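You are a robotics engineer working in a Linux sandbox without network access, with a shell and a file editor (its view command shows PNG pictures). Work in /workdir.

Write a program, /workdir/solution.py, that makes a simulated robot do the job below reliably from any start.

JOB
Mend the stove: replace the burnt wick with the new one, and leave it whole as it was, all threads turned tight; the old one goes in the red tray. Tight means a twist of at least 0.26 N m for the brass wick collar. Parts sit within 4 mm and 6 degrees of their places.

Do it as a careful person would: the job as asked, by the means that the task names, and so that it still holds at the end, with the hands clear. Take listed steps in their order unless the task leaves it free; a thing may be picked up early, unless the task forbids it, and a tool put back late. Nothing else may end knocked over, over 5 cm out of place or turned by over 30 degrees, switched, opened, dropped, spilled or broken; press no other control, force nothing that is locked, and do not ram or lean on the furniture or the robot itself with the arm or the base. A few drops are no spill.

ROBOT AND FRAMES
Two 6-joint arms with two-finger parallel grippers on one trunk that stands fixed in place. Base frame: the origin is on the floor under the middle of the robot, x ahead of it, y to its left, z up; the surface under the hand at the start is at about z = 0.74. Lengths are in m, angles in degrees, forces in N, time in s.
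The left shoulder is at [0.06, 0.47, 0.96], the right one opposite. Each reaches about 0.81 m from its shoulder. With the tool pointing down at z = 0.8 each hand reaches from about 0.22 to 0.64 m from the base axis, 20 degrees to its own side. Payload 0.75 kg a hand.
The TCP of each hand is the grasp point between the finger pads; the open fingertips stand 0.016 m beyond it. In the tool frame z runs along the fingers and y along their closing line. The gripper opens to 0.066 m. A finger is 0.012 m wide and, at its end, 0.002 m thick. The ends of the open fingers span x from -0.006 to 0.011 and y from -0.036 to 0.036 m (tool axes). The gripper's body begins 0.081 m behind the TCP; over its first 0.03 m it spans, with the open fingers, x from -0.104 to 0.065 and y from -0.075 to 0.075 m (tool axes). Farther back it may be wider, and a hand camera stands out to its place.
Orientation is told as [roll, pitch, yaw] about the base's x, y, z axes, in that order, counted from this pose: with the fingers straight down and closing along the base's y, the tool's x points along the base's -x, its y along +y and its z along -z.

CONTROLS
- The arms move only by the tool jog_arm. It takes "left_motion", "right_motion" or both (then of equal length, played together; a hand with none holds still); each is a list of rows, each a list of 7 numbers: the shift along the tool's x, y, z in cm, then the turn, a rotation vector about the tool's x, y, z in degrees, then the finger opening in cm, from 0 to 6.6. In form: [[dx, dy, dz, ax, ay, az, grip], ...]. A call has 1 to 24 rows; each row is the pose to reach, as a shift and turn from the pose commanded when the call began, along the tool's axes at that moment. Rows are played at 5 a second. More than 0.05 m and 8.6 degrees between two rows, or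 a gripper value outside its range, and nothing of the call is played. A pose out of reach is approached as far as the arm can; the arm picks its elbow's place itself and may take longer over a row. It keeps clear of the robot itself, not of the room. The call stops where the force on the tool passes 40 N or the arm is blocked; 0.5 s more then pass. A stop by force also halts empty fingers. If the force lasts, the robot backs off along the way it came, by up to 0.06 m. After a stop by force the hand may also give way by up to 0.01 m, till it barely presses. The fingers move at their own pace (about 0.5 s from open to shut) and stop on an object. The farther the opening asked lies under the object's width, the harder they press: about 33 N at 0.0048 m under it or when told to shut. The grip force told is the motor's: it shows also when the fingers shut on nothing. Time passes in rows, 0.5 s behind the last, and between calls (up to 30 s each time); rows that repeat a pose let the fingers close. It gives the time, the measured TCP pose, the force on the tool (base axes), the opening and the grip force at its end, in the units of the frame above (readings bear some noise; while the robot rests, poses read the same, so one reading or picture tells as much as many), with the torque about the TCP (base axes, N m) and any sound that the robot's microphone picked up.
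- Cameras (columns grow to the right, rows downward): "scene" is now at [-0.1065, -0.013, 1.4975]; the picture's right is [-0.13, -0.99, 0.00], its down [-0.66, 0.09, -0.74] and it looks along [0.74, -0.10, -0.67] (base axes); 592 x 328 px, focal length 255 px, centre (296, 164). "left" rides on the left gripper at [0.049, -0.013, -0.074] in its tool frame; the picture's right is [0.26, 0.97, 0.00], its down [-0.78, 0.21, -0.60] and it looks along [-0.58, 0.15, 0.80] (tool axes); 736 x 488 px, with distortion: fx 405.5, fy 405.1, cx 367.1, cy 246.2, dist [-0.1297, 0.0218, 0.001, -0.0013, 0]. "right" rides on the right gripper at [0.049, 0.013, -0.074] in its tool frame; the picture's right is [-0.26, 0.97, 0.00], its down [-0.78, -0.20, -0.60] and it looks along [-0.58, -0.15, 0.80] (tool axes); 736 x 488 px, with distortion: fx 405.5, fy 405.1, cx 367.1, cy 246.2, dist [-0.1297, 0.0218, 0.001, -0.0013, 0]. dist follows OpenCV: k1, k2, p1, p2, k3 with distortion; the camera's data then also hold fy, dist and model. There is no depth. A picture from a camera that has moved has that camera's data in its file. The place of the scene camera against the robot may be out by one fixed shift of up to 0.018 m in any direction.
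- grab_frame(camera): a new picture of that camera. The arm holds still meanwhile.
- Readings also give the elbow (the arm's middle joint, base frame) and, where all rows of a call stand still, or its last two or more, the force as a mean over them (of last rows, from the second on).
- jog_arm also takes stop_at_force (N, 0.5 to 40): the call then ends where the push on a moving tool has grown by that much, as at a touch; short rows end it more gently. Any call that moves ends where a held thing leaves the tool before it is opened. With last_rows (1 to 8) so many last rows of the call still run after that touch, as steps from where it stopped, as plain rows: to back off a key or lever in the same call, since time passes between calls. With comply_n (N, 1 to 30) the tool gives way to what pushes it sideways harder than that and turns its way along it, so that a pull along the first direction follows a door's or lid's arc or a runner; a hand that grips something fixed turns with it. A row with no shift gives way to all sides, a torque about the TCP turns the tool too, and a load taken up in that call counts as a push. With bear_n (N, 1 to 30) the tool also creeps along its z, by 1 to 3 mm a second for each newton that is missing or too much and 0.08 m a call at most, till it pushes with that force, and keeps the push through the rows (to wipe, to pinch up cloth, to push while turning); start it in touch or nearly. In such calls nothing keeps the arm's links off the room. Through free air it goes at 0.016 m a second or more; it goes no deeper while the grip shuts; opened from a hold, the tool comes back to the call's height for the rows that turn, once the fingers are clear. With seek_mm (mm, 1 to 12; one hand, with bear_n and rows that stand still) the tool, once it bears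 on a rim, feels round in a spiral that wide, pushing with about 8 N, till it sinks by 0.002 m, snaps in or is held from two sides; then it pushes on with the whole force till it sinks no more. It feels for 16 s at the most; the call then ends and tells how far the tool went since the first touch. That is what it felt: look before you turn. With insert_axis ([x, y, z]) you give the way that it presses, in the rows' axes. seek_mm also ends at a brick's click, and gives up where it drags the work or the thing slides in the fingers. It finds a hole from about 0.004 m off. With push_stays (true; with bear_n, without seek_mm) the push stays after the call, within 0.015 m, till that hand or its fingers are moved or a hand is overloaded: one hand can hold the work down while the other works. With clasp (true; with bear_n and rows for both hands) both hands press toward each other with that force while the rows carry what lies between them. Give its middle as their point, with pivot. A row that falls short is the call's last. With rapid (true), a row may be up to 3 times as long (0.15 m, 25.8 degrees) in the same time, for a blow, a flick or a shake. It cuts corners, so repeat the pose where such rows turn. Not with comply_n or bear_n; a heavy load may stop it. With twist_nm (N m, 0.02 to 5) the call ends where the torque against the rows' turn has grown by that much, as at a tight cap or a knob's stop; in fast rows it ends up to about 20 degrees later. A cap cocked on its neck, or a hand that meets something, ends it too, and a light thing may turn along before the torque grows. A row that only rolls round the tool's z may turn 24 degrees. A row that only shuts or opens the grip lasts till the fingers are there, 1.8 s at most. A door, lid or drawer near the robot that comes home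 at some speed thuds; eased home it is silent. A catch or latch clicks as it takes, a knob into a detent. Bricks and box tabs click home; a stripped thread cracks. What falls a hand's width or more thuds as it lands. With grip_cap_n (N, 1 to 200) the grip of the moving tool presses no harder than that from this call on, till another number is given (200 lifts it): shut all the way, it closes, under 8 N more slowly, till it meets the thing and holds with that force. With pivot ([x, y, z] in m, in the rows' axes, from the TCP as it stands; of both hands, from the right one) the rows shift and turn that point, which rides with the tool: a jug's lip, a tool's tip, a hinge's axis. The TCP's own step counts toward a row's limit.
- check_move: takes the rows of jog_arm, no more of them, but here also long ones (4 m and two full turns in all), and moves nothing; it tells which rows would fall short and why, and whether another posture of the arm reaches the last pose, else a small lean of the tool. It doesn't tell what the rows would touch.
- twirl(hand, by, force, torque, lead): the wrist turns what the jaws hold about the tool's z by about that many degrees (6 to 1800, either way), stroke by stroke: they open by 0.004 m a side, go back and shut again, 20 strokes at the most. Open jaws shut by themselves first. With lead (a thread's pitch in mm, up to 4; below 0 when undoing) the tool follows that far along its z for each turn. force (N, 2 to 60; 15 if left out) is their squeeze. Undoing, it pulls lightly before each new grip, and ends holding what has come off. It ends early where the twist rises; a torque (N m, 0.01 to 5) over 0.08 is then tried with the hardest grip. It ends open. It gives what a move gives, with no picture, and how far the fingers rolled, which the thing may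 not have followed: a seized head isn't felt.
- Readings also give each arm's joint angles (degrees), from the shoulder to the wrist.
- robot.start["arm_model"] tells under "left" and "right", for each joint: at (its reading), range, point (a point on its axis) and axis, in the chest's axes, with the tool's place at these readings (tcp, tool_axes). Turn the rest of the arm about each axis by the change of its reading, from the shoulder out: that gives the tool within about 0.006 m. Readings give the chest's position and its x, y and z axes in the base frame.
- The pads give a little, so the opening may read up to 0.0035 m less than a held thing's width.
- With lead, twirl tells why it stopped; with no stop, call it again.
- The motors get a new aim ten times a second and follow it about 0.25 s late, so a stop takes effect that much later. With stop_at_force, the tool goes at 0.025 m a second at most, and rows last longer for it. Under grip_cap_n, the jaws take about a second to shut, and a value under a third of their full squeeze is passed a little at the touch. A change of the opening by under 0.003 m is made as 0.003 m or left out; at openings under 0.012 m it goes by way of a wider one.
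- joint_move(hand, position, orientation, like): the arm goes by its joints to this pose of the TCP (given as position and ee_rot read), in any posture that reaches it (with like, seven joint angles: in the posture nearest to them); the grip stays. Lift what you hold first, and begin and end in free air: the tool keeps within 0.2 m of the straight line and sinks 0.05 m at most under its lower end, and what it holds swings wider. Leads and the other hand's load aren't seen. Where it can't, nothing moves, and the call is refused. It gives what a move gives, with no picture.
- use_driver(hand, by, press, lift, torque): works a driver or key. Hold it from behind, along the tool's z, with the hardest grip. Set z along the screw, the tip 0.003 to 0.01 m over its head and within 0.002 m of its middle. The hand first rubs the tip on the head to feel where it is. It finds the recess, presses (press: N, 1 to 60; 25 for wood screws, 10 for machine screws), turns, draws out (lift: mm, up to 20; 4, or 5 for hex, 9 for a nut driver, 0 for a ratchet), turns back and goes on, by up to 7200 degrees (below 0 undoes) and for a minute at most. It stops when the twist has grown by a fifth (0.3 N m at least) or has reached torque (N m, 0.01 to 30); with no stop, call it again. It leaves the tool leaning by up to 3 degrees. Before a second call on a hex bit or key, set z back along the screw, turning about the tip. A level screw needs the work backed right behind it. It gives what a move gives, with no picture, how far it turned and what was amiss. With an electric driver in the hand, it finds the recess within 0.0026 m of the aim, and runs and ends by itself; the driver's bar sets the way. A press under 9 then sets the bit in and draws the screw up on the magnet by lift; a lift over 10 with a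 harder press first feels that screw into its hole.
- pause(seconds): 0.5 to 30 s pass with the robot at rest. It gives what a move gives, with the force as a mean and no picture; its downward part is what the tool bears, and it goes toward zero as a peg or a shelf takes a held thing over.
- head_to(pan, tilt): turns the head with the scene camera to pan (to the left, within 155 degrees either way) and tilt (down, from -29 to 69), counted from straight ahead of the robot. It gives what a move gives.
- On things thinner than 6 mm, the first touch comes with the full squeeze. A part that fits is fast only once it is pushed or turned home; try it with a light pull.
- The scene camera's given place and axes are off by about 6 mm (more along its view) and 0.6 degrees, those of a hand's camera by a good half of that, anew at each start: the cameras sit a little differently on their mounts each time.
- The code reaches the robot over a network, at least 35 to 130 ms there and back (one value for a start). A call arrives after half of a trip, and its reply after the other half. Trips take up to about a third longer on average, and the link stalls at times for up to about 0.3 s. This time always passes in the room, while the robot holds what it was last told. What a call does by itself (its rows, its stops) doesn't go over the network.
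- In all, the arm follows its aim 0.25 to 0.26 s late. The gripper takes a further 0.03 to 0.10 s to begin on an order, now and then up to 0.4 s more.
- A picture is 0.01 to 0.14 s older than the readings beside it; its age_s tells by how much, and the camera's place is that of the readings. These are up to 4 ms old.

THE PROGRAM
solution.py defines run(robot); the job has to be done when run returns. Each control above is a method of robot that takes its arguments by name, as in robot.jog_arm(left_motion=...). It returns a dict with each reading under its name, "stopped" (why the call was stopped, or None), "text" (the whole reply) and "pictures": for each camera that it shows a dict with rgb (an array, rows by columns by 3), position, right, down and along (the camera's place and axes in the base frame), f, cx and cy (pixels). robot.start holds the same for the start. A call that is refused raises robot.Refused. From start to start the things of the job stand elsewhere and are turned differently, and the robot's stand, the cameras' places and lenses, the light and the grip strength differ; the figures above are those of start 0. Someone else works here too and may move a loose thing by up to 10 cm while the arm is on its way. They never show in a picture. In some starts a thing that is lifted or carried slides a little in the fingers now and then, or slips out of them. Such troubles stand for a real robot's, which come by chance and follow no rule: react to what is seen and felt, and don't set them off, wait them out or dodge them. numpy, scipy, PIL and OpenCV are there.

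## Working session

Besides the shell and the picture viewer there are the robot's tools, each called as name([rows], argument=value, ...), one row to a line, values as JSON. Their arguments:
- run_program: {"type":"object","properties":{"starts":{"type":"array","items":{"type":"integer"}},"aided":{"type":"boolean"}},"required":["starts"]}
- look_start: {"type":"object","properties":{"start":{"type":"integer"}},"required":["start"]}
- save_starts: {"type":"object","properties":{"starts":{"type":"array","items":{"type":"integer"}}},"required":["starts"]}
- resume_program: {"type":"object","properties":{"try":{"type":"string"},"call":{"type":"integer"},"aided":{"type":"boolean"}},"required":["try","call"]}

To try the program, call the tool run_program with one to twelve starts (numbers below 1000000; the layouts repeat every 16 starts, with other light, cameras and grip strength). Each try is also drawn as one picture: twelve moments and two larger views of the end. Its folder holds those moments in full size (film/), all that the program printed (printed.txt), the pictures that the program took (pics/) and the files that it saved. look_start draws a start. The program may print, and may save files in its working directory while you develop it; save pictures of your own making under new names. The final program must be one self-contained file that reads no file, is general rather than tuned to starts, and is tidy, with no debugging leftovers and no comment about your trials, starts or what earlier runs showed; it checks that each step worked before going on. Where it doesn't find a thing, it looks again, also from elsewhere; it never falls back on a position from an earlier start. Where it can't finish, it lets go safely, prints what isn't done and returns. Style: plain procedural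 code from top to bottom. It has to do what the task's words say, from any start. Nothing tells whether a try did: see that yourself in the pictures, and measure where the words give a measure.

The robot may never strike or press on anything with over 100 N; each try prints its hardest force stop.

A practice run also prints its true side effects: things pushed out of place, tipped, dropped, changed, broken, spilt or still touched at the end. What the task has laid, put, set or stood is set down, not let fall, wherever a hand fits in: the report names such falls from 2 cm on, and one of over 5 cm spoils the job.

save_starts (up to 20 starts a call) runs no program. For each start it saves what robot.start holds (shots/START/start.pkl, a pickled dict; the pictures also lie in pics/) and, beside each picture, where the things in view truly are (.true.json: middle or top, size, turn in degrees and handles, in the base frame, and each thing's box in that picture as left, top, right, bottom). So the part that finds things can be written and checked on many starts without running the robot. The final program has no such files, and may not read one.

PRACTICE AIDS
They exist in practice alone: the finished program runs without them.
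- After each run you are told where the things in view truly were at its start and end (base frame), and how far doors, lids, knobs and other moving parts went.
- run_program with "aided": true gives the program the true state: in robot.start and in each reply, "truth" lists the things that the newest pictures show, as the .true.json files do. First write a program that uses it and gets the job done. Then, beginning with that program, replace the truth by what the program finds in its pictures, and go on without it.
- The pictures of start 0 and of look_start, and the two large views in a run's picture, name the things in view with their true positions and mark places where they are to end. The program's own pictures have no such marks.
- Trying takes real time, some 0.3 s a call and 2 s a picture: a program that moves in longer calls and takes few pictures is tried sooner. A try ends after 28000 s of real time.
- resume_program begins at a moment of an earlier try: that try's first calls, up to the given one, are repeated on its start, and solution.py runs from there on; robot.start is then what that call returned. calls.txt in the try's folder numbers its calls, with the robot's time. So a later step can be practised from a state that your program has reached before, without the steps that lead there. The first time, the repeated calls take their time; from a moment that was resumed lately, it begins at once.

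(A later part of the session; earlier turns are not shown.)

```bash
cd /workdir; cat src/60_see.py
```

```text
# ---------------------------------------------------------------- looking

SEEN = 0.35     # the share of a model's edges that must match for the thing to count as seen
SURE = 0.47     # the same where it was not expected just so
FAINT = 0.27    # and where it is all but certain to be there


def finger_cover(gap):
    """Solids, in the tool's frame, that take in all of the fingers that the hand camera can see."""
    wedge = [(9, -1, 17), (-3, -1, 17), (9, 2.7, 17), (-3, 2.7, 17), (-21, -1, -70), (-21, 30, -70),
             (20.5, 27, -40), (20.5, -1, -40), (19.5, 30, -70)]
    knuckle = [(x, y, z) for x, z in ((18, -34), (25, -38), (28.5, -45), (27, -53), (18, -70), (5, -70))
               for y in (2, 27)]
    return both_fingers(wedge, 'unknown', gap) + both_fingers(knuckle, 'unknown', gap)


def both_fingers(corners, colour, gap):
    return [hull([(x, side * y, z) for x, y, z in corners], colour, pose((0, side * gap / 2, 0))) for side in (1, -1)]


def look(arm):
    """A picture of the hand camera, with its pose and what hides parts of it."""
    view = prepare(world.robot.grab_frame(camera=arm.name)['pictures'][arm.name])
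    view.update(pose=tool(arm) @ arm.mount, cover=moved(inv(arm.mount), finger_cover(arm.gap)))
    return view


def look_from_head(pan, tilt):
    for arm in world.arms.values():
        if not arm.held:
            go_to_rest(arm)
    call('head_to', pan=pan, tilt=tilt)
    picture = world.robot.grab_frame(camera='scene')['pictures']['scene']
    return dict(prepare(picture), pose=pose(world.head_error) @ camera_pose(picture), cover=[])


def viewing_pose(arm, target, distance, lean=0, turn=0, spin=0):
    """A pose within reach, as near as may be to the one asked for, from which the hand camera faces target."""
    for scale in (1, 0.85, 1.2, 0.7, 1.45):
        for more in (0, 10, 20, 30):
            axes = hand_pose((0, 0, 0), heading_to(arm, target) + turn, lean + more, spin)
            camera = axes @ arm.mount
            goal = pose(target - scale * distance * camera[:3, 2] - camera[:3, 3]) @ axes
            if reachable(arm, goal) and shortfall(arm, posture(arm, goal), OPEN, obstacles(), CLEARANCE) < 0:
                return goal
    return None


def look_at(arm, target, distance, **way):
    arm.opening = OPEN
    goal = viewing_pose(arm, target, distance, **way)
    if goal is None:
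        raise Trouble(f'the {arm.name} hand cannot get a view of {np.round(target, 2)}')
    go_to_rest(other_arm(arm))
    travel(arm, goal)
    return look(arm)


def seen_from(view, frame, solids, others):
    """Solids at frame, all that may hide them, and the way up, in the camera's frame."""
    camera = inv(view['pose'])
    return moved(camera @ frame, solids), view['cover'] + moved(camera, others), camera[:3, 2]


def locate(view, solids, frame, free, others=(), tries=3):
    """Fits solids that lie near frame; `free` are twists in the base frame. Gives the fit, with the new frame."""
    camera = inv(view['pose'])
    spins = free[:, 3:] @ camera[:3, :3].T
    twists = np.c_[free[:, :3] @ camera[:3, :3].T + np.cross(camera[:3, 3], spins), spins]
    result = fit(view, *seen_from(view, frame, solids, others), twists, (camera @ frame)[:3, 3], tries)
    result['frame'] = view['pose'] @ result['motion'] @ camera @ frame
    return result


def surroundings(without):
    """The solids, in the base frame, of all known things but these."""
    return [solid for thing in world.things if root(thing).known and thing not in without
            for solid in moved(thing.frame, thing.solids)]


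def in_sight(view, solids, frame, others):
    return len(visible_edges(view, *seen_from(view, frame, solids, others))[0]) >= 30


def observe(view, thing, shifts, turns, frame=None, least=SEEN):
    """Measures a thing, with what rests on it, near where it should be: True, False, or None if it is hidden."""
    frame = thing.frame if frame is None else frame
    solids, others = pile_solids(thing), surroundings(pile(thing))
    if not in_sight(view, solids, frame, others):
        return None
    result = locate(view, solids, frame, freedoms(pose(apply(frame, (0, 0, thing.height / 2))), shifts, turns), others)
    if result['share'] < least:
        return False
    shift_pile(thing, result['frame'])
    return True


def observe_standing(view, thing, shift=0.006):
    """Measures a thing that stands flat on the table."""
    flat = pose((*thing.frame[:2, 3], world.table), (0, 0, bearing(thing.frame[:, 0])))
    return observe(view, thing, (shift, shift, 0.0015), (0.4, 0.4, 3 if thing.period else 0), flat)


def still_standing(view, thing, shift):
    """The same from a poor angle or from afar, where a shift of a few millimetres is put down to the view."""
    before = thing.frame
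    seen = observe_standing(view, thing, shift)
    if norm(thing.frame[:2, 3] - before[:2, 3]) < 0.005:
        shift_pile(thing, before)
    return seen is not False


def is_missing(view, part):
    """Whether a part that is partly covered fails to show where it should."""
    others, free = surroundings([part]), freedoms(pose(middle_of(part)), 0.0015, (1, 1, 2))
    return in_sight(view, part.solids, part.frame, others) and (
        locate(view, part.solids, part.frame, free, others)['share'] < SEEN + 0.05)


def observe_held(view, arm, room=0.0):
    """Measures how the held part sits in the fingers, where it may have slid or swivelled; tells whether it shows."""
    part, hand, fits = arm.held, tool(arm), []
    slides = [(slide, 0, 2) for slide in (0.006, 0.012, 0.018)]
    swivels = [(0, swivel, 2) for swivel in (-12, 12, -24, 24)]
    for slide, swivel, scale in [(0, 0, 1), (0, 0, 3)] + slides + swivels:
        frame = raised(hand @ pose(turn=(0, swivel, 0)) @ inv(arm.grip), -slide)
        free = freedoms(hand, np.hypot(np.array([0.002, 0.001, 0.002]) * scale, room), np.array([2, 3, 2]) * scale)
        fits.append(locate(view, part.solids, frame, free, surroundings([part])))
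        if fits[0]['share'] > SURE + 0.1:
            break
    best = max(fits, key=lambda result: result['share'] + 0.08 * (result is fits[0]))
    shows = best['share'] > (SEEN + 0.05 if best is fits[0] else SURE)
    if shows:
        part.frame = best['frame']
        arm.grip = inv(part.frame) @ hand
    return shows


def is_round(solid):
    return 'points' in solid and norm(solid['at'][:2, 2:]) < 0.005


def best_yaw(view, solids, frame, period):
    """Turns a frame about its own axis till the handles, knobs and bars among the solids match best."""
    odd, plain = [s for s in solids if not is_round(s)], [s for s in solids if is_round(s)]

    def match(yaw):
        points, normals, steps = visible_edges(view, *seen_from(view, spun(frame, yaw), odd, moved(frame, plain)))
        shown = response(view, 'coarse', project(view, points)[:, None], normals, steps) if len(points) else 0
        return np.sum(np.tanh(shown / 0.2) - 0.2) - abs(yaw) / 60

    return spun(frame, max(np.arange(-period / 2, period / 2, 2.5), key=match))


# ---------------------------------------------------------------- calibrating

def calibrate_mount(arm):
    """Finds the camera's place on the hand from the open fingers, held over bare table."""
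    tips = [(x, y, z) for xs, width, z in (((7.9, -1.9), 1.7, 16), ((14.5, -8.6), 15.2, -16))
            for x in xs for y in (0, width)]
    shafts = [(x, y, z) for xs, width, z in (((15.5, -9.6), 16, -14), ((30, -20), 36, -60))
              for x in xs for y in (-1, width)]
    for spot in islice(free_spots(0.1, [arm], (0.45, arm.side * 0.3)), 3):
        view = look_at(arm, spot.frame[:3, 3], 0.22)
        fits = []
        for depth in (-0.005, 0, 0.005):
            guess = pose((0, 0, depth)) @ inv(arm.mount)
            result = fit(view, moved(guess, both_fingers(tips, 'black', arm.gap)),
                         moved(guess, both_fingers(shafts, 'unknown', arm.gap)), np.array([0, 0, -1.0]),
                         freedoms(np.eye(4), 0.003, 0.3), guess[:3, 3])
            fits.append((result['share'], inv(result['motion'] @ guess)))
        share, mount = max(fits, key=lambda pair: pair[0])
        if share > 0.45:
            arm.mount = mount
            return
    raise GiveUp(f'the {arm.name} camera does not show its fingers')


def solve_calibration(arm, sightings, stove, stove_fixed):
    """Joint offsets, stove pose and camera mount that best explain how the hand camera saw the stove.

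    Also gives how far the sightings miss, in their usual errors, and which of them misses most.
    """
    def unpack(x):
        place = pose(stove[:3, 3] + x[9:12], (0, 0, bearing(stove[:, 0]) + x[12]))
        return x[:6], x[6:9], place, arm.mount @ pose(x[13:16], x[16:])

    def misses(x):
        offsets, shift, place, mount = unpack(x)
        out, drift = [], []
        for angles, seen in sightings:
            frame = pose(shift) @ forward(arm.links, angles + offsets)[0]
            gap, turn = gap_between(frame @ mount @ seen, place)
            out += [gap / 0.0007, turn / (0.2, 0.2, 0.4)]
            drift.append(frame[:3, 3] - forward(arm.links, angles)[0][:3, 3])
        out += [offsets / (0.5, 0.5, 0.5, 3, 3, 3), x[13:] / (0.0004, 0.0004, 0.0015, 0.3, 0.3, 0.3),
                [(place[2, 3] - world.table) / 0.003], x[9:13] / (0.0003, 0.0003, 0.0003, 0.3) * stove_fixed]
        return np.concatenate(out + [np.mean(drift, 0) / 0.004])

    scale = [1] * 6 + [0.003] * 6 + [1] + [0.001] * 3 + [0.3] * 3
    solution = least_squares(misses, np.zeros(19), loss='soft_l1', f_scale=2, x_scale=scale)
    worst = norm(solution.fun[:6 * len(sightings)].reshape(-1, 6), axis=1).argmax()
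    return unpack(solution.x), np.sqrt(np.mean(solution.fun ** 2)), worst


def sight_stove(view, first):
    """The stove's pose as an uncalibrated arm sees it, or None."""
    tank = world.tank
    solids, frame, others = pile_solids(tank), tank.frame, surroundings(pile(tank))
    about = pose(view['pose'][:3, 3])
    wide = np.vstack([freedoms(about, 0.012, 2.5), freedoms(frame, 0, (0, 0, 2))])
    result = locate(view, [s for s in solids if is_round(s) or not first], frame, wide, others, tries=6)
    frame = best_yaw(view, solids, result['frame'], 360) if first else result['frame']
    for _ in range(3):
        result = locate(view, solids, frame, freedoms(frame, 0.003, (1.5, 1.5, 3)), others)
        frame = result['frame']
    return frame if result['share'] > SEEN else None


def calibrate(arm):
    """Learns where this hand and its camera truly are, from several views of the stove."""
    if arm.calibrated:
        return
    tank, sightings = world.tank, []
    stove_fixed = any(other.calibrated for other in world.arms.values())
    calibrate_mount(arm)
    ways = [(10, 30, 0), (-5, 0, 0), (20, 0, 0), (8, -30, 0), (15, 0, -80), (15, 15, 40), (25, -15, 0), (5, 15, -40)]
    for lean, turn, spin in ways * 2:
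        top = top_of(tank)
        target = np.r_[tank.frame[:2, 3], world.table + 0.6 * (top - world.table)]
        way = dict(lean=lean, turn=turn * arm.side, spin=spin * arm.side)
        if viewing_pose(arm, target, 0.29, **way) is None:
            continue
        view = look_at(arm, target, 0.29, **way)
        frame = sight_stove(view, first=not sightings and not stove_fixed)
        if frame is None:
            continue
        sightings.append((arm.angles.copy(), inv(view['pose']) @ frame))
        stove = tank.frame if stove_fixed else frame
        (arm.offsets, arm.shift, stove, mount), miss, worst = solve_calibration(arm, sightings, stove, stove_fixed)
        shift_pile(tank, stove)
        if len(sightings) >= (3 if stove_fixed else 5):
            if miss < 1.5:
                arm.mount, arm.calibrated = mount, True
                world.table = world.table if stove_fixed else stove[2, 3]
                return
            del sightings[worst]
    raise GiveUp(f'the {arm.name} arm could not be calibrated on the stove')


# ---------------------------------------------------------------- finding

HEAD_VIEWS = (0, 48), (25, 42), (-25, 42), (10, 58)
WORK_AREA = np.array([0.45, 0.0])


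def tipped(thing, tilt, yaw):
    """The thing's frame when it is tilted so far toward the heading yaw, with its middle at the origin."""
    return pose(turn=(0, 0, yaw)) @ pose(turn=(0, tilt, 0)) @ pose((0, 0, -thing.height / 2))


def resting_pose(thing, tilt, yaw):
    """The same, standing on the origin."""
    body = thing.solids[0]
    outline = np.insert(body['points'], 1, 0, axis=1)
    lowest = apply(tipped(thing, tilt, 0) @ body['at'], outline)[:, 2].min()
    return raised(tipped(thing, tilt, yaw), max(-lowest, thing.height / 2 * abs(np.cos(np.radians(tilt)))))


def attitudes(thing):
    """The ways in which a thing may rest on the table."""
    ways = [pose(turn=(0, 0, yaw)) for yaw in (range(0, 90, 15) if thing is world.tray else [0])]
    if thing.fallen:
        lying = min(range(55, 110), key=lambda tilt: apply(resting_pose(thing, tilt, 0), (0, 0, thing.height / 2))[2])
        ways.append(resting_pose(thing, 180, 0))
        ways += [resting_pose(thing, lying, yaw) for yaw in range(0, 360, 20) if thing.height > 0.03]
    return ways


def on_table(place):
    return world.near_edge < place[0] < world.far_edge


def detail(patch, blur):
    """The mid-sized contrasts of a colour patch, relative to its brightness."""
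    patch = np.asarray(patch, np.float32)
    sharp, smooth = (cv2.GaussianBlur(patch, (0, 0), sigma) for sigma in (blur, 4))
    return ((sharp - smooth) @ OPPONENT.T / (smooth.mean(2, keepdims=True) + 0.3 * patch.mean() + 1)).astype(np.float32)


def scan(view, model, frames, side, nearer=np.inf):
    """Compares a square of the view with the model's looks at each frame; gives likeness, frame and line of sight.

    Known things hide the view where they are nearer than `nearer`.
    """
    camera = inv(view['pose'])
    step, half = model.size / 14, 18
    centre = apply(camera @ frames[0], model.middle)
    across = unit(np.cross((0, 1, 0), centre))
    axes = step * np.array([across, np.cross(unit(centre), across), (0, 0, 0)])
    grid = centre + square(half + int(0.7 * side / step)) @ axes
    pixels = project(view, grid).astype(np.float32)
    zoom = step * view['focal'][0] / centre[2]
    patch = cv2.remap(cv2.GaussianBlur(view['rgb'], (0, 0), 0.4 * zoom), pixels, None, cv2.INTER_LINEAR,
                      borderMode=cv2.BORDER_REPLICATE)
    rays = (grid / np.maximum(grid[..., 2:], 1e-3))[::2, ::2]
    depths = cast(view['cover'] + moved(camera, model.others), rays.reshape(-1, 3), camera[:3, 2])[0]
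    hidden = maximum_filter(depths.reshape(rays.shape[:2]) * norm(rays, axis=2) < nearer, 2)
    hidden = hidden.repeat(2, 0).repeat(2, 1)[:len(grid), :len(grid)]
    seen = detail(patch, 0.8) * (in_picture(view, pixels) & ~hidden)[..., None]
    for frame in frames:
        rays = (apply(camera @ frame, model.middle) + square(half) @ axes).reshape(-1, 3)
        depths, colours = cast(moved(camera @ frame, model.solids), rays / rays[:, 2:], camera[:3, 2])
        outline = maximum_filter(np.isfinite(depths).reshape(2 * half + 1, -1), 5).astype(np.float32)
        expected = detail(np.nan_to_num(colours, nan=40).reshape(*outline.shape, 3), np.hypot(0.9, 0.7 / zoom))
        expected *= outline[..., None]
        energy = cv2.matchTemplate((seen ** 2).sum(2), outline, cv2.TM_CCORR) + 0.002 * outline.sum()
        scores = cv2.matchTemplate(seen, expected, cv2.TM_CCORR) / (norm(expected) + 1e-6) / np.sqrt(energy)
        for row, column in np.argwhere((scores == maximum_filter(scores, 9)) & (scores > 0.15)):
            yield scores[row, column], frame, view['pose'][:3, :3] @ grid[row + half, column + half]


def likeliest(guesses, count):
    return sorted(guesses, key=lambda guess: -guess[0])[:count]


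def guess_on_table(view, thing, model, centre, span):
    """Poses on the table within `span` of centre that look like the thing, with their freedoms."""
    eye, centre, ways = view['pose'][:3, 3], np.r_[centre[:2], world.table], attitudes(thing)
    side, upright, lying, upturned = 0.2 * norm(centre - eye), [], [], []
    for cell in centre + side * square(int(span / side + 0.5)).reshape(-1, 3):
        shown = in_picture(view, project(view, apply(inv(view['pose']), cell)), -20)
        if shown and any(on_table(cell + (k * side / 2, 0, 0)) for k in (-1, 1)):
            for likeness, frame, sight in scan(view, model, [pose(cell) @ way for way in ways], side):
                middle = apply(frame, model.middle)
                place = eye + sight * (middle[2] - eye[2]) / sight[2]
                if np.abs(place - middle).max() < 0.65 * side and on_table(place):
                    kind = (upright, lying, upturned)[round(tilt_of(frame) / 90)]
                    turns = (1, 1, 6) if kind is upright else (3, 3, 8)
                    free = freedoms(pose(place), (model.size / 12, model.size / 12, 0.003), turns)
                    kind.append((likeness, pose(place - middle) @ frame, free))
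    return likeliest(upright, 4) + likeliest(lying, 9) + likeliest(upturned, 4)


def guess_on_stove(view, part, model):
    """Poses on or against the stove that look like the part, with their freedoms; its seat is one of them."""
    eye, stove, around = view['pose'][:3, 3], world.tank.frame[:3, 3], obstacles(part)
    ways = [tipped(part, tilt, yaw) for tilt in range(0, 181, 20)
            for yaw in np.linspace(0, 360, int(18 * np.sin(np.radians(tilt))) + 1, endpoint=False)]
    aim, guesses = np.r_[stove[:2], (world.table + top_of(world.tank)) / 2] - eye, []
    for distance in norm(aim) * 1.12 ** np.arange(-4, 4):
        frames = [pose(eye + distance * unit(aim)) @ way for way in ways]
        for likeness, frame, sight in scan(view, model, frames, 0.15 + 1.5 * model.size, distance - model.size / 3):
            frame = pose(eye, np.degrees(np.cross(unit(aim), unit(sight)))) @ pose(-eye) @ frame
            place = apply(frame, model.middle)
            beside = norm((place - stove)[:2]) < 0.09 + model.size and place[2] > world.table + 0.01
            if likeness > 0.2 and beside and overlap(part, frame, around, 0) > -0.015:
                about = pose(place, view['pose'][:3, :3])
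                guesses.append((likeness, frame, freedoms(about, (model.size / 10, model.size / 10, 0.012), 8)))
    seat = place_on(part, part.guide)
    return likeliest(guesses, 30) + [(0.4, seat, freedoms(seat, 0.005, 4))]


def search(view, thing, centre, span):
    """Where a thing may have come to rest within `span` of centre: different fits, the best first."""
    solids = pile_solids(thing)
    top = max((inv(thing.frame) @ other.frame)[2, 3] + other.height for other in pile(thing))
    model = Record(solids=[solid for solid in solids if is_round(solid)] or solids, others=surroundings(pile(thing)),
                   middle=np.array([0, 0, top / 2]), size=np.hypot(thing.radius, top / 2))
    guesses = guess_on_table(view, thing, model, centre, span)
    if thing.fallen and view['cover'] and norm(centre[:2] - world.tank.frame[:2, 3]) < span + 0.05:
        guesses += guess_on_stove(view, thing, model)
    fits = [dict(locate(view, model.solids, frame, free, model.others, tries=1), likeness=likeness)
            for likeness, frame, free in guesses]
    results = []
    for result in sorted(fits, key=lambda result: -result['share'] - result['likeness']):
        ends = [apply(other['frame'], [(0, 0, 0), (0, 0, 0.05)]) for other in [result] + results]
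        new = all(norm(other - ends[0], axis=1).max() > 0.01 for other in ends[1:])
        if new and result['share'] > SEEN and result['count'] > 6 and len(results) < 5:
            results.append(result)
    for result in results if thing.period and thing is not world.tray else []:
        result['frame'] = best_yaw(view, solids, result['frame'], thing.period)
    return results


def survey():
    """Notes roughly where the head camera shows the stove, the tray and the new wick."""
    wanted = [world.tank, world.tray, world.new_wick]
    for pan, tilt in HEAD_VIEWS:
        view = look_from_head(pan, tilt)
        for thing in wanted:
            for result in [] if thing.known else search(view, thing, WORK_AREA, 0.75)[:1]:
                shift_pile(thing, result['frame'])
                thing.known = True
        if all(thing.known for thing in wanted):
            return
    if not world.tank.known:
        raise GiveUp('the stove is nowhere to be seen')


def look_again(arm, part, results):
    """Fits the finds of a fallen part anew in a view from another side; gives those that hold, the best first."""
    part.frame = results[0]['frame']
    place = middle_of(part)
    turn = next((turn for turn in (-50, 50, -25, 25) if viewing_pose(arm, place, 0.26, turn=turn) is not None), 0)
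    view, fits = look_at(arm, place, 0.26, turn=turn), []
    for result in results:
        free = freedoms(pose(apply(result['frame'], (0, 0, part.height / 2))), 0.005, 4)
        fits.append(dict(locate(view, part.solids, result['frame'], free, surroundings([part])), first=result['share']))
    fits = [result for result in fits if result['share'] > SEEN and result['share'] + result['first'] > 2 * SURE]
    return sorted(fits, key=lambda result: -result['share'] - result['first'])


def note_found(thing, frame):
    """Takes a thing's pose; a part that has landed on its seat or on its foot no longer counts as fallen."""
    shift_pile(thing, frame)
    thing.known = True
    if thing.fallen and is_seated(thing):
        thing.on, thing.fallen = thing.guide, False
        centre_on_guide(thing)
    elif tilt_of(frame) < 4 and abs(frame[2, 3] - world.table) < 0.004:
        thing.fallen = False


def inspect(thing, place, span, distance):
    """Searches round a place with a hand camera; tells whether the thing is there."""
    place = np.r_[place[:2], max(place[2], world.table + thing.height / 2)]
    for arm in sorted(world.arms.values(), key=lambda arm: norm(place - shoulder(arm)) - 0.25 * arm.calibrated):
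        if viewing_pose(arm, place, distance) is not None:
            calibrate(arm)
            view = look_at(arm, place, distance)
            if thing.fallen:
                still_standing(view, world.tank, 0.006)
            results, last = search(view, thing, place, span), thing.frame
            if results and thing.fallen:
                results, thing.frame = look_again(arm, thing, results), last
            for result in results[:1]:
                note_found(thing, result['frame'])
            break
    return thing.known


def find(thing):
    """Looks for a lost thing: round its last place, then with the head, then all over the table."""
    if on_table(middle_of(thing)) and inspect(thing, middle_of(thing), 0.16, 0.32):
        return
    thing.fallen = thing.guide is not None
    for pan, tilt in HEAD_VIEWS[:2]:
        for result in search(look_from_head(pan, tilt), thing, WORK_AREA, 0.75)[:2]:
            if inspect(thing, result['frame'][:3, 3], 0.06, 0.28):
                return
    x, y, _ = world.tank.frame[:3, 3]
    places = [np.array([x + ahead, y + aside, 0]) for ahead in (-0.2, 0.03) for aside in np.arange(-3, 4) * 0.19]
    for place in sorted(places, key=lambda place: norm((place - middle_of(thing))[:2])):
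        if inspect(thing, place, 0.16, 0.34):
            return
    raise GiveUp(f'the {thing.name} is nowhere to be found')
```

```bash
cd /workdir; cat src/50_move.py src/65_plan.py
```

```text
# ---------------------------------------------------------------- moving

DOWN = np.diag([-1.0, 1.0, -1.0])                           # the tool's axes with the fingers straight down
FRICTION = np.array([0.30, 0.65, 0.35, 0.12, 0.15, 0.15])   # degrees by which a moving joint trails its command
SAG = np.array([0, 2.1, 1.7, 1.5, 1.5, 0])                  # degrees that a joint gives per metre of lever
SAG_FORCE = 10.0                                            # the load (N) at the tool that would give as much
OPEN = 6.6
CLEARANCE = 0.02


def read_pose(reply, hand):
    turn = Rotation.from_euler('xyz', reply[hand + '_ee_rot'], degrees=True).as_matrix()
    return pose(reply[hand + '_position'], turn @ DOWN)


def camera_pose(picture):
    axes = np.transpose([picture['right'], picture['down'], picture['along']])
    return pose(picture['position'], Rotation.from_matrix(axes).as_matrix())


def new_arm(start, hand):
    side = 1 if hand == 'left' else -1
    mount = inv(read_pose(start, hand)) @ camera_pose(start['pictures'][hand])
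    mount[:3, 3] = 0.0486, -0.013 * side, -0.0743
    arm = Record(name=hand, side=side, links=arm_links(start, hand), mount=mount, offsets=np.zeros(6),
                 shift=np.zeros(3), calibrated=False, resting=False, opening=OPEN, held=None)
    take_reading(arm, start)
    rebase(arm)
    return arm


def take_reading(arm, reply):
    """Notes the joint angles (refined by the finer pose reading), the finger gap and the torque."""
    angles = np.array(reply[arm.name + '_joint angles'])[arm.links['real']]
    frame, points, axes = forward(arm.links, angles)
    shift, turn = gap_between(frame, read_pose(reply, arm.name))
    slopes = np.c_[np.cross(axes, frame[:3, 3] - points), 0.5 * axes].T
    arm.angles = angles + np.degrees(np.linalg.solve(slopes.T @ slopes + 0.2 * np.eye(6),
                                                     slopes.T @ np.r_[shift, 0.5 * np.radians(turn)]))
    arm.gap = reply[arm.name + '_finger_gap']
    arm.torque = np.array(reply[arm.name + '_ft_torque'])
    if arm.held:
        arm.held.frame = tool(arm) @ inv(arm.grip)


def call(control, **arguments):
    """Uses a control of the robot and notes the readings of its reply."""
    try:
        reply = getattr(world.robot, control)(**arguments)
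    except world.robot.Refused as refusal:
        raise Trouble(f'{control} was refused: {refusal}')
    for arm in world.arms.values():
        take_reading(arm, reply)
    return reply


def sag(arm, angles):
    """Degrees by which each joint's command has to lead it against gravity, less what it is to push down."""
    frame, points, axes = forward(arm.links, angles)
    levers = (np.cross(frame[:3, 3] - points, [0, 0, 1.0]) * axes).sum(1)
    return levers * SAG * (1 - arm.push / SAG_FORCE) + arm.trim


def rebase(arm):
    """After a move that the robot ended by itself, takes the command to be where the arm rests."""
    arm.trim, arm.push = np.zeros(6), 0
    arm.command = arm.angles + sag(arm, arm.angles)
    arm.aim = arm.angles.copy()


def tool_at(arm, angles):
    return pose(arm.shift) @ forward(arm.links, angles + arm.offsets)[0]


def tool(arm):
    """Where the tool truly is, by the calibrated arm model."""
    return tool_at(arm, arm.angles)


def shoulder(arm):
    return arm.links['points'][1]


def heading_to(arm, place):
    return bearing(place - shoulder(arm))


def hand_pose(position, yaw=0.0, lean=0.0, spin=0.0):
    """Tool pose with the fingers leaning forward by `lean` toward the heading `yaw`, spun about themselves."""
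    return pose(position, Rotation.from_euler('ZYZ', [yaw, -lean, spin], degrees=True).as_matrix() @ DOWN)


def angles_for(arm, goal, near, spare=0):
    """The joint readings near these that put the tool at goal with so many degrees to spare, or None."""
    angles = inverse(arm.links, pose(-arm.shift) @ goal, near + arm.offsets)
    if angles is None:
        return None
    angles = angles - arm.offsets
    low, high = arm.links['range'].T
    low = np.maximum(low, (-180, -180, STRAIGHT_ELBOW + 2, -180, 3, -180))
    high = np.minimum(high, (180, 180, 180, 180, 123, 180))
    return angles if np.all((angles > low + 1 + spare) & (angles < high - 1 - spare)) else None


def posture(arm, goal):
    """Joint readings for goal with the elbow up and the wrist bent forward, or None."""
    wrist = apply(goal, (0, 0, -0.2)) - shoulder(arm)
    if norm(wrist) > ARM_LENGTH + 0.025:
        return None
    bend, drop = np.degrees(np.arccos([min(norm(wrist) / ARM_LENGTH, 0.99), wrist[2] / norm(wrist)]))
    seed = np.array([-arm.side * bearing(wrist), drop - bend - STRAIGHT_ELBOW, STRAIGHT_ELBOW + 2 * bend, 0, 90, 0])
    frame, _, axes = forward(arm.links, seed)
    seed[3] = turn_about(axes[3], frame[:3, 2], goal[:3, 2])
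    seed[4] = np.degrees(np.arccos(np.clip(-arm.side * axes[3] @ goal[:3, 2], -1, 1)))
    frame, _, axes = forward(arm.links, seed)
    seed[5] = turn_about(axes[5], frame[:3, 0], goal[:3, 0])
    return angles_for(arm, goal, seed, spare=3)


def reachable(arm, goal, spare=0.002):
    """Whether the tool gets there with so many metres to spare."""
    beyond = pose(spare * toward(heading_to(arm, goal[:3, 3]))) @ goal
    return posture(arm, beyond) is not None and posture(arm, goal) is not None


def row_count(frame, goal, step):
    """How many rows of `step` metres, or of a turn to match, lie between two poses."""
    shift, turn = gap_between(frame, goal)
    return max(norm(shift) / step, norm(turn) / min(8, 280 * step))


def play(arm, commands, **options):
    """Sends joint commands as rows of jog_arm; gives why the robot stopped them, if it did."""
    queue = [arm.command]
    for angles in commands:
        count = row_count(forward(arm.links, queue[-1])[0], forward(arm.links, angles)[0], 0.045)
        queue.extend(np.linspace(queue[-1], angles, int(count) + 2)[1:])
    arm.resting = False
    for first in range(1, len(queue), 24):
        chunk = queue[first:first + 24]
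        origin = inv(forward(arm.links, arm.command)[0])
        steps = [origin @ forward(arm.links, angles)[0] for angles in chunk]
        rows = [np.r_[100 * step[:3, 3], turn_of(step), arm.opening].tolist() for step in steps]
        reply = call('jog_arm', **{arm.name + '_motion': rows}, **options)
        arm.command = chunk[-1]
        stopped = reply['stopped'] or any('out of reach' in key for key in reply)
        if stopped:
            call('pause', seconds=1)
            rebase(arm)
        check_hold(arm)
        if stopped:
            return stopped
    return None


def check_hold(arm):
    """Notices a part that has left the fingers; one that is on its thread may have dragged the tank along."""
    part = arm.held
    if part and arm.gap < arm.hold.width / 2:
        arm.held = None
        if part.on:
            centre_on_guide(part)
            lose(root(part), fallen=False)
            move(arm, backed(tool(arm), STANDOFF))
        else:
            part.frame = raised(part.frame, min(0, overlap(part, part.frame, obstacles(part))))
            lose(part, fallen=True)
        raise Trouble(f'the {part.name} slipped out of the fingers')


def follow(arm, path, **options):
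    """Plays a joint path, leading each joint by its friction, and leaves the command mid-way in the dead band."""
    ways = np.clip(np.diff(np.vstack([arm.angles, path[1:]]), axis=0) / 0.08, -1, 1)
    commands = [angles + sag(arm, angles) + FRICTION * way for angles, way in zip(path[1:], ways)]
    rest = path[-1] + sag(arm, path[-1])
    commands += [rest + FRICTION * np.where(ways[-1] < 0, -1, 1) * k for k in (1, 1, -0.9, -0.9, 0)]
    arm.aim = path[-1]
    return play(arm, commands, **options)


def settle(arm, within, gains=(0.8, 0.5, 0.35, 0.25, 0.25, 0.25)):
    """Corrects the command, ever more gently, till the tool is within so many metres of its aim, or nearly so."""
    for count, gain in enumerate(gains):
        shift, turn = gap_between(tool(arm), tool_at(arm, arm.aim))
        if norm(shift * (1, 1, 0.6)) + 0.02 * np.radians(norm(turn)) < within + 0.0003 * max(count - 2, 0):
            return
        arm.trim = np.clip(arm.trim + gain * (arm.aim - arm.angles), -4, 4)
        if follow(arm, np.array([arm.aim, arm.aim])):
            return


def move(arm, *goals, step=0.01, **options):
    """Straight moves of the tool through the goals, `step` metres a row; gives why they were stopped."""
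    path = [arm.aim]
    for goal in goals:
        here = tool_at(arm, path[-1])
        shift, turn = gap_between(here, goal)
        count = int(row_count(here, goal, step)) + 1
        for k in np.arange(1, count + 1) / count:
            axes = pose(turn=k * turn)[:3, :3] @ here[:3, :3]
            path.append(angles_for(arm, pose(here[:3, 3] + k * shift, axes), path[-1]))
            if path[-1] is None:
                raise Trouble(f'the {arm.name} hand cannot reach {np.round(goal[:3, 3], 3)}')
    return follow(arm, np.array(path), **options)


def press(arm, force):
    """Pushes straight down with about so many newtons, till told otherwise."""
    arm.push = force
    play(arm, [arm.aim + sag(arm, arm.aim)] * 2)


def roll(arm, degrees, step=22.0, **options):
    """Turns the wrist alone, anticlockwise seen from behind the hand; gives why it was stopped."""
    count = int(abs(degrees) / step) + 1
    for first in range(0, count, 22):
        turns = degrees / count * np.arange(1, min(count - first, 22) + 1)
        rows = [[0, 0, 0, 0, 0, -turn, arm.opening] for turn in np.r_[turns, turns[-1], turns[-1]]]
        stopped = call('jog_arm', **{arm.name + '_motion': rows}, **options)['stopped']
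        arm.command, arm.aim = (angles + [0, 0, 0, 0, 0, arm.side * turns[-1]] for angles in (arm.command, arm.aim))
        if stopped:
            rebase(arm)
        check_hold(arm)
        if stopped:
            return stopped
    return None


def set_fingers(arm, opening, force=200):
    arm.opening = opening
    play(arm, [arm.command] * 4, grip_cap_n=force)


def hand_balls(frame, opening):
    """Balls (x, y, z, radius) that take in the fingers, the gripper's body and its camera."""
    half = opening / 200
    balls = np.array([ball for side in (1, -1) for ball in (
        (0.003, side * half, 0.009, 0.008), (0.003, side * (half + 0.008), -0.02, 0.015),
        (0.003, side * (half + 0.014), -0.055, 0.025), (0, side * 0.05, -0.11, 0.033),
        (0.049, side * 0.013, -0.074, 0.018), (0.044, side * 0.015, -0.09, 0.022),
        (-0.08, side * 0.025, -0.105, 0.026), (0, 0, -0.16, 0.045))])
    return np.c_[apply(frame, balls[:, :3]), balls[:, 3]]


def shortfall(arm, angles, opening, around, margin):
    """How far the arm at these angles must rise to clear the table and the points around it by margin."""
    frame, joints, _ = forward(arm.links, angles + arm.offsets)
    forearm = np.c_[np.linspace(joints[2], joints[4], 5) + arm.shift, [0.04] * 5]
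    balls = np.vstack([hand_balls(pose(arm.shift) @ frame, opening), forearm])
    radii = balls[:, 3] + margin
    inside = radii[:, None] ** 2 - cdist(balls[:, :2], around[:, :2], 'sqeuclidean')
    over = np.where(inside > 0, around[:, 2] + np.sqrt(np.abs(inside)), 0).max(1)
    return (np.maximum(over, world.table + radii) - balls[:, 2]).max()


def rise_needed(arm, angles, around):
    """How far the arm at these angles, with what it holds, must rise to pass everything safely."""
    margin = CLEARANCE - 0.002 + 0.012 * world.knocks
    rise = shortfall(arm, angles, max(arm.opening, 100 * arm.gap), around, margin)
    if arm.held:
        rise = max(rise, overlap(arm.held, tool_at(arm, angles) @ inv(arm.grip), around, margin) + margin)
    return rise


def travel(arm, goal):
    """Swings the arm to goal, clear of all known things; a load is kept as low as they allow."""
    end = None if goal is None else posture(arm, goal)
    if end is None:
        raise Trouble(f'the {arm.name} hand cannot reach its next pose')
    path, around, load = np.linspace(arm.aim, end, 30), obstacles(), arm.held
    for sweep in range(3):
        places = np.array([tool_at(arm, angles)[:3, 3] for angles in path])
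        rise = np.array([rise_needed(arm, angles, around) for angles in path])
        sinks = np.r_[False, [bool(load) and sweep == 0] * (len(path) - 2), False]
        needed = places[:, 2] + np.where(sinks, rise + 0.005, np.maximum(rise, 0))
        wanted = (needed - norm(places[:, None, :2] - places[:, :2], axis=2)).max(1)
        wanted = wanted if load else np.maximum(wanted, places[:, 2])
        swing = np.degrees((wanted - places[:, 2]) / norm((places - shoulder(arm))[:, :2], axis=1))
        path = path + np.outer(swing, [0, -1, 0, 0, 1, 0])
        path[:, 4] = np.clip(path[:, 4], 10, max(118, arm.aim[4]))
    path = np.vstack([arm.aim, path, end])
    frames = [tool_at(arm, angles) for angles in path]
    way = np.cumsum([0] + [row_count(a, b, 0.025 if load else 0.036) + 1e-6 for a, b in zip(frames, frames[1:])])
    pace = np.minimum(1, 0.4 * (1 + np.minimum(np.arange(int(way[-1]) + 3), np.arange(int(way[-1]) + 3)[::-1])))
    marks = np.cumsum(np.r_[0, pace]) / pace.sum() * way[-1]
    if follow(arm, np.transpose([np.interp(marks, way, joint) for joint in path.T])):
        world.knocks += 1
        raise (Trouble if world.knocks < 4 else GiveUp)(f'the {arm.name} arm was stopped on its way')


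def go_to_rest(arm):
    """Brings an empty hand to its own side, high up and out of the head camera's view of the table."""
    if not arm.resting:
        arm.opening = OPEN
        travel(arm, hand_pose(shoulder(arm) + (0.30, 0.03 * arm.side, 0.09), 0, 12))
        arm.resting = True


def other_arm(arm):
    return next(other for other in world.arms.values() if other is not arm)


def nearest_arm(thing):
    return min(world.arms.values(), key=lambda arm: norm(middle_of(thing) - shoulder(arm)))


# ---------------------------------------------------------------- planning

PAD = 0.003         # the middle of the finger pads along the tool's x
STANDOFF = 0.042    # how far back along its fingers the hand comes in from
THREAD = 0.006      # how high the collar sits before its thread takes
SPARE = 0.005       # reach that a plan keeps in hand


def free_spots(radius, arms, near, reach=(0.31, 0.55), without=None, kept=()):
    """Patches of bare table, the best first: near a place, in the arms' easy reach and clear of those kept."""
    stove = world.tank.frame[:3, 3]
    places = (square(70) * 0.01 + (WORK_AREA[0], stove[1], world.table)).reshape(-1, 3)
    x, aside = places[:, 0], np.abs(places[:, 1] - stove[1])
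    good = (x - radius > world.near_edge + 0.03) & (x + radius < stove[0] + 0.03 + 0.35 * aside) & (aside + radius < 0.63)
    taken = [thing for thing in world.things + list(kept) if thing is not without and not holder(thing)]
    room = np.min([norm((places - middle_of(thing))[:, :2], axis=1) - extent(thing, thing.frame)[2]
                   - 0.1 * (not root(thing).known) for thing in taken], 0) - radius
    cost = norm(places[:, :2] - near, axis=1) + 10 * np.maximum(0.05 - room, 0)
    for arm in arms:
        distance = norm((places - shoulder(arm))[:, :2], axis=1)
        good &= (distance > reach[0]) & (distance < reach[1] + 0.18)
        cost += 20 * np.maximum(distance - reach[1], 0)
    good &= room > 0.015
    while good.any():
        spot = new_thing('table', [], 0, 0, 1000 * radius)
        spot.frame, spot.known = pose(places[good][cost[good].argmin()]), True
        yield spot
        good &= norm(places - spot.frame[:3, 3], axis=1) > 0.045


def choose_park(part):
    """Keeps a patch of table beside the stove for a part."""
    arm = world.worker
    near = world.tank.frame[:2, 3] + (-0.15, (0.4 if part.top.out else 0.08) * arm.side)
    world.parks.pop(part, None)
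    reach = 0.30 + part.top.out, 0.55 + part.top.out
    for spot in free_spots(part.radius, [arm], near, reach, part, world.parks.values()):
        world.parks[part] = spot
        return spot
    raise GiveUp(f'there is no room on the table for the {part.name}')


def place_on(part, base):
    """The part's frame when it stands on base, but for a turn about its axis."""
    rise = part.seat - base.seat + THREAD * (part is world.collar) if base is part.guide else base.floor
    return pose(apply(base.frame, (0, 0, rise)), root(base).frame[:3, :3])


def is_seated(part):
    """Whether the part sits on its guide; the collar may be anywhere along its thread."""
    off = inv(place_on(part, part.guide)) @ part.frame
    if part is world.collar:
        return norm(off[:2, 3]) < 0.02 and -0.02 < off[2, 3] < 0.004 and tilt_of(off) < 6
    turn = (bearing(off[:, 0]) + part.period / 2) % part.period - part.period / 2 if part.period else 0
    return norm(off[:2, 3]) < 0.004 and -0.005 < off[2, 3] < 0.003 and tilt_of(off) < 3.2 and abs(turn) < 3.5


def centre_on_guide(part):
    """Notes a part that sits on its guide as being exactly on its axis, so that errors do not add up."""
    place = place_on(part, part.guide)
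    off = inv(place) @ part.frame
    shift_pile(part, place @ pose((0, 0, off[2, 3] * (part is world.collar)), (0, 0, bearing(off[:, 0]))))


def headroom(part, frame):
    """How far a part at frame must rise to be clear of what it rests on."""
    return max(overlap(part, frame, obstacles(part)), 0) + CLEARANCE


def hover(arm, frame, grip, height, spare=0.002):
    """Tool pose for holding a part `height` above frame, tipped about its foot as far as the reach demands."""
    for tip in (0, 2, 4, 7):
        turn = pose(turn=tip * toward(heading_to(arm, frame[:3, 3]) - 90))[:3, :3]
        goal = pose(frame[:3, 3] + (0, 0, height), turn @ frame[:3, :3]) @ grip
        if reachable(arm, goal, spare):
            return goal
    return None


def has_room(arm, part, hold, goal, spare):
    """Whether the open hand can come in to goal, and back out, without touching anything but the part."""
    return all(reachable(arm, stop, spare) and shortfall(arm, posture(arm, stop), hold.opening, obstacles(part), 0) < 0
               for stop in (goal, backed(goal, STANDOFF)))


def workable(arm, part, frame, hold, grip, spare=SPARE):
    """Whether the hand can take the part so at frame and lift it, or set it down there."""
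    return (tilt_of(frame @ grip) > 120 and has_room(arm, part, hold, frame @ grip, spare)
            and hover(arm, frame, grip, headroom(part, frame), spare) is not None)


def grips(arm, part, frame, hold):
    """Tool poses, in the part's frame, for taking it by this hold at frame; the most natural first."""
    end = pose((0, 0, hold.height - part.seat), (180 * (hold is part.foot), 0, 0))
    natural = toward(heading_to(arm, frame[:3, 3])) if abs(frame[2, 2]) > 0.87 else (0, 0, -1)
    first = bearing(natural @ (frame @ end)[:3, :3])
    ways = product(range(-180, 180, 90 if part.period == 90 else 30), hold.leans, (0, 180))
    for turn, lean, spin in sorted(ways, key=lambda way: abs(way[0]) + abs(way[1]) * (6 if hold.wall else 0.6) + way[2] / 2):
        yaw = turn + (45 + 90 * round((first - 45) / 90) if part.period == 90 else first)
        straight = hand_pose(-hold.out * toward(yaw), yaw, 0, -90 * arm.side * hold.wall)
        yield spun(end @ straight @ pose(turn=(0, -lean, 0)), spin) @ pose((-PAD, 0, 0))


def picks(part, frame, hold):
    """The arms and grips that can take the part by this hold at frame."""
    for arm in (world.worker, other_arm(world.worker)):
        for grip in grips(arm, part, frame, hold):
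            if workable(arm, part, frame, hold, grip):
                yield arm, hold, grip


def placement(arm, part, base, grip, spare=SPARE):
    """A frame in which this grip can set the part on base, or None."""
    frame = place_on(part, base)
    heading = heading_to(arm, frame[:3, 3])
    facing = frame[:3, :3] @ (grip[:3, 2] - 10 * grip[:3, 3] - 0.1 * grip[:3, 0])
    natural = (heading - bearing(facing) + 180) % 360 - 180
    yaws = natural + np.array([0, -25, 25, -50, 50, -80, 80, -120, 120, 180])
    if base is part.guide and part.period:
        yaws = np.arange(0, 360, part.period)
    elif base is part.guide and abs(natural) < 25:
        yaws = np.r_[0, yaws]
    for yaw, inward in product(yaws, (0, 0.01, 0.02) if base is world.tray else (0,)):
        goal = pose(-inward * toward(heading)) @ spun(frame, yaw)
        if workable(arm, part, goal, part.top, grip, spare):
            return goal
    return None


def plan_carry(part, frame, base, spare=SPARE):
    """An arm, hold and grip that take the part from frame to base in one go, or None."""
    return next((pick for pick in picks(part, frame, part.top)
                 if placement(pick[0], part, base, pick[2], spare) is not None), None)


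def stopovers(part, base):
    """Patches of table from which the part can go on to base."""
    first = holder(part) or nearest_arm(part)
    for arms in ([first, nearest_arm(base)], world.arms.values()):
        for spot in islice(free_spots(part.radius, arms, middle_of(part)[:2], without=part), 8):
            if plan_carry(part, spot.frame, base, 2 * SPARE):
                yield spot


def plan_hand_over(giver, part, grip):
    """A frame in which a part held by its foot can be offered to the other hand, and that hand's grip; or None."""
    taker, around = other_arm(giver), obstacles(part)
    for x, rise in product((0.36, 0.42), (0.2, 0.27, 0.34)):
        level = pose((x, 0, world.table + rise)) @ tipped(part, 90, -90 * giver.side)
        frames = [spun(level, spin) for spin in range(0, 360, 30)]
        for frame in sorted(frames, key=lambda frame: (frame @ grip)[2, 2] - 10 * (frame @ grip)[2, 3])[:5]:
            if overlap(part, frame, around) > -CLEARANCE or not has_room(giver, part, part.foot, frame @ grip, 0.02):
                continue
            giving = hand_balls(frame @ grip, part.foot.opening)
            for other in grips(taker, part, frame, part.top):
                taking = hand_balls(frame @ other, part.top.opening)
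                apart = cdist(giving[:, :3], taking[:, :3]) - giving[:, 3:] - taking[:, 3]
                if apart.min() > 0.008 and has_room(taker, part, part.top, frame @ other, 0.02):
                    return frame, other
    return None


def plan_pick(part, base):
    """How to take up a part that is to go to base: directly, by way of a stopover, or by its foot to turn it over."""
    options = list(picks(part, part.frame, part.top))
    stops = chain([(base, 0.03)] * (base is world.tray), [(base, SPARE)],
                  ((spot, 2 * SPARE) for spot in (stopovers(part, base) if options else [])))
    for stop, spare in stops:
        for arm, hold, grip in options:
            if placement(arm, part, stop, grip, spare) is not None:
                return arm, hold, grip
    for arm, hold, grip in picks(part, part.frame, part.foot):
        if plan_hand_over(arm, part, grip):
            return arm, hold, grip
    raise GiveUp(f'the {part.name} cannot be brought to its place from where it is')
```

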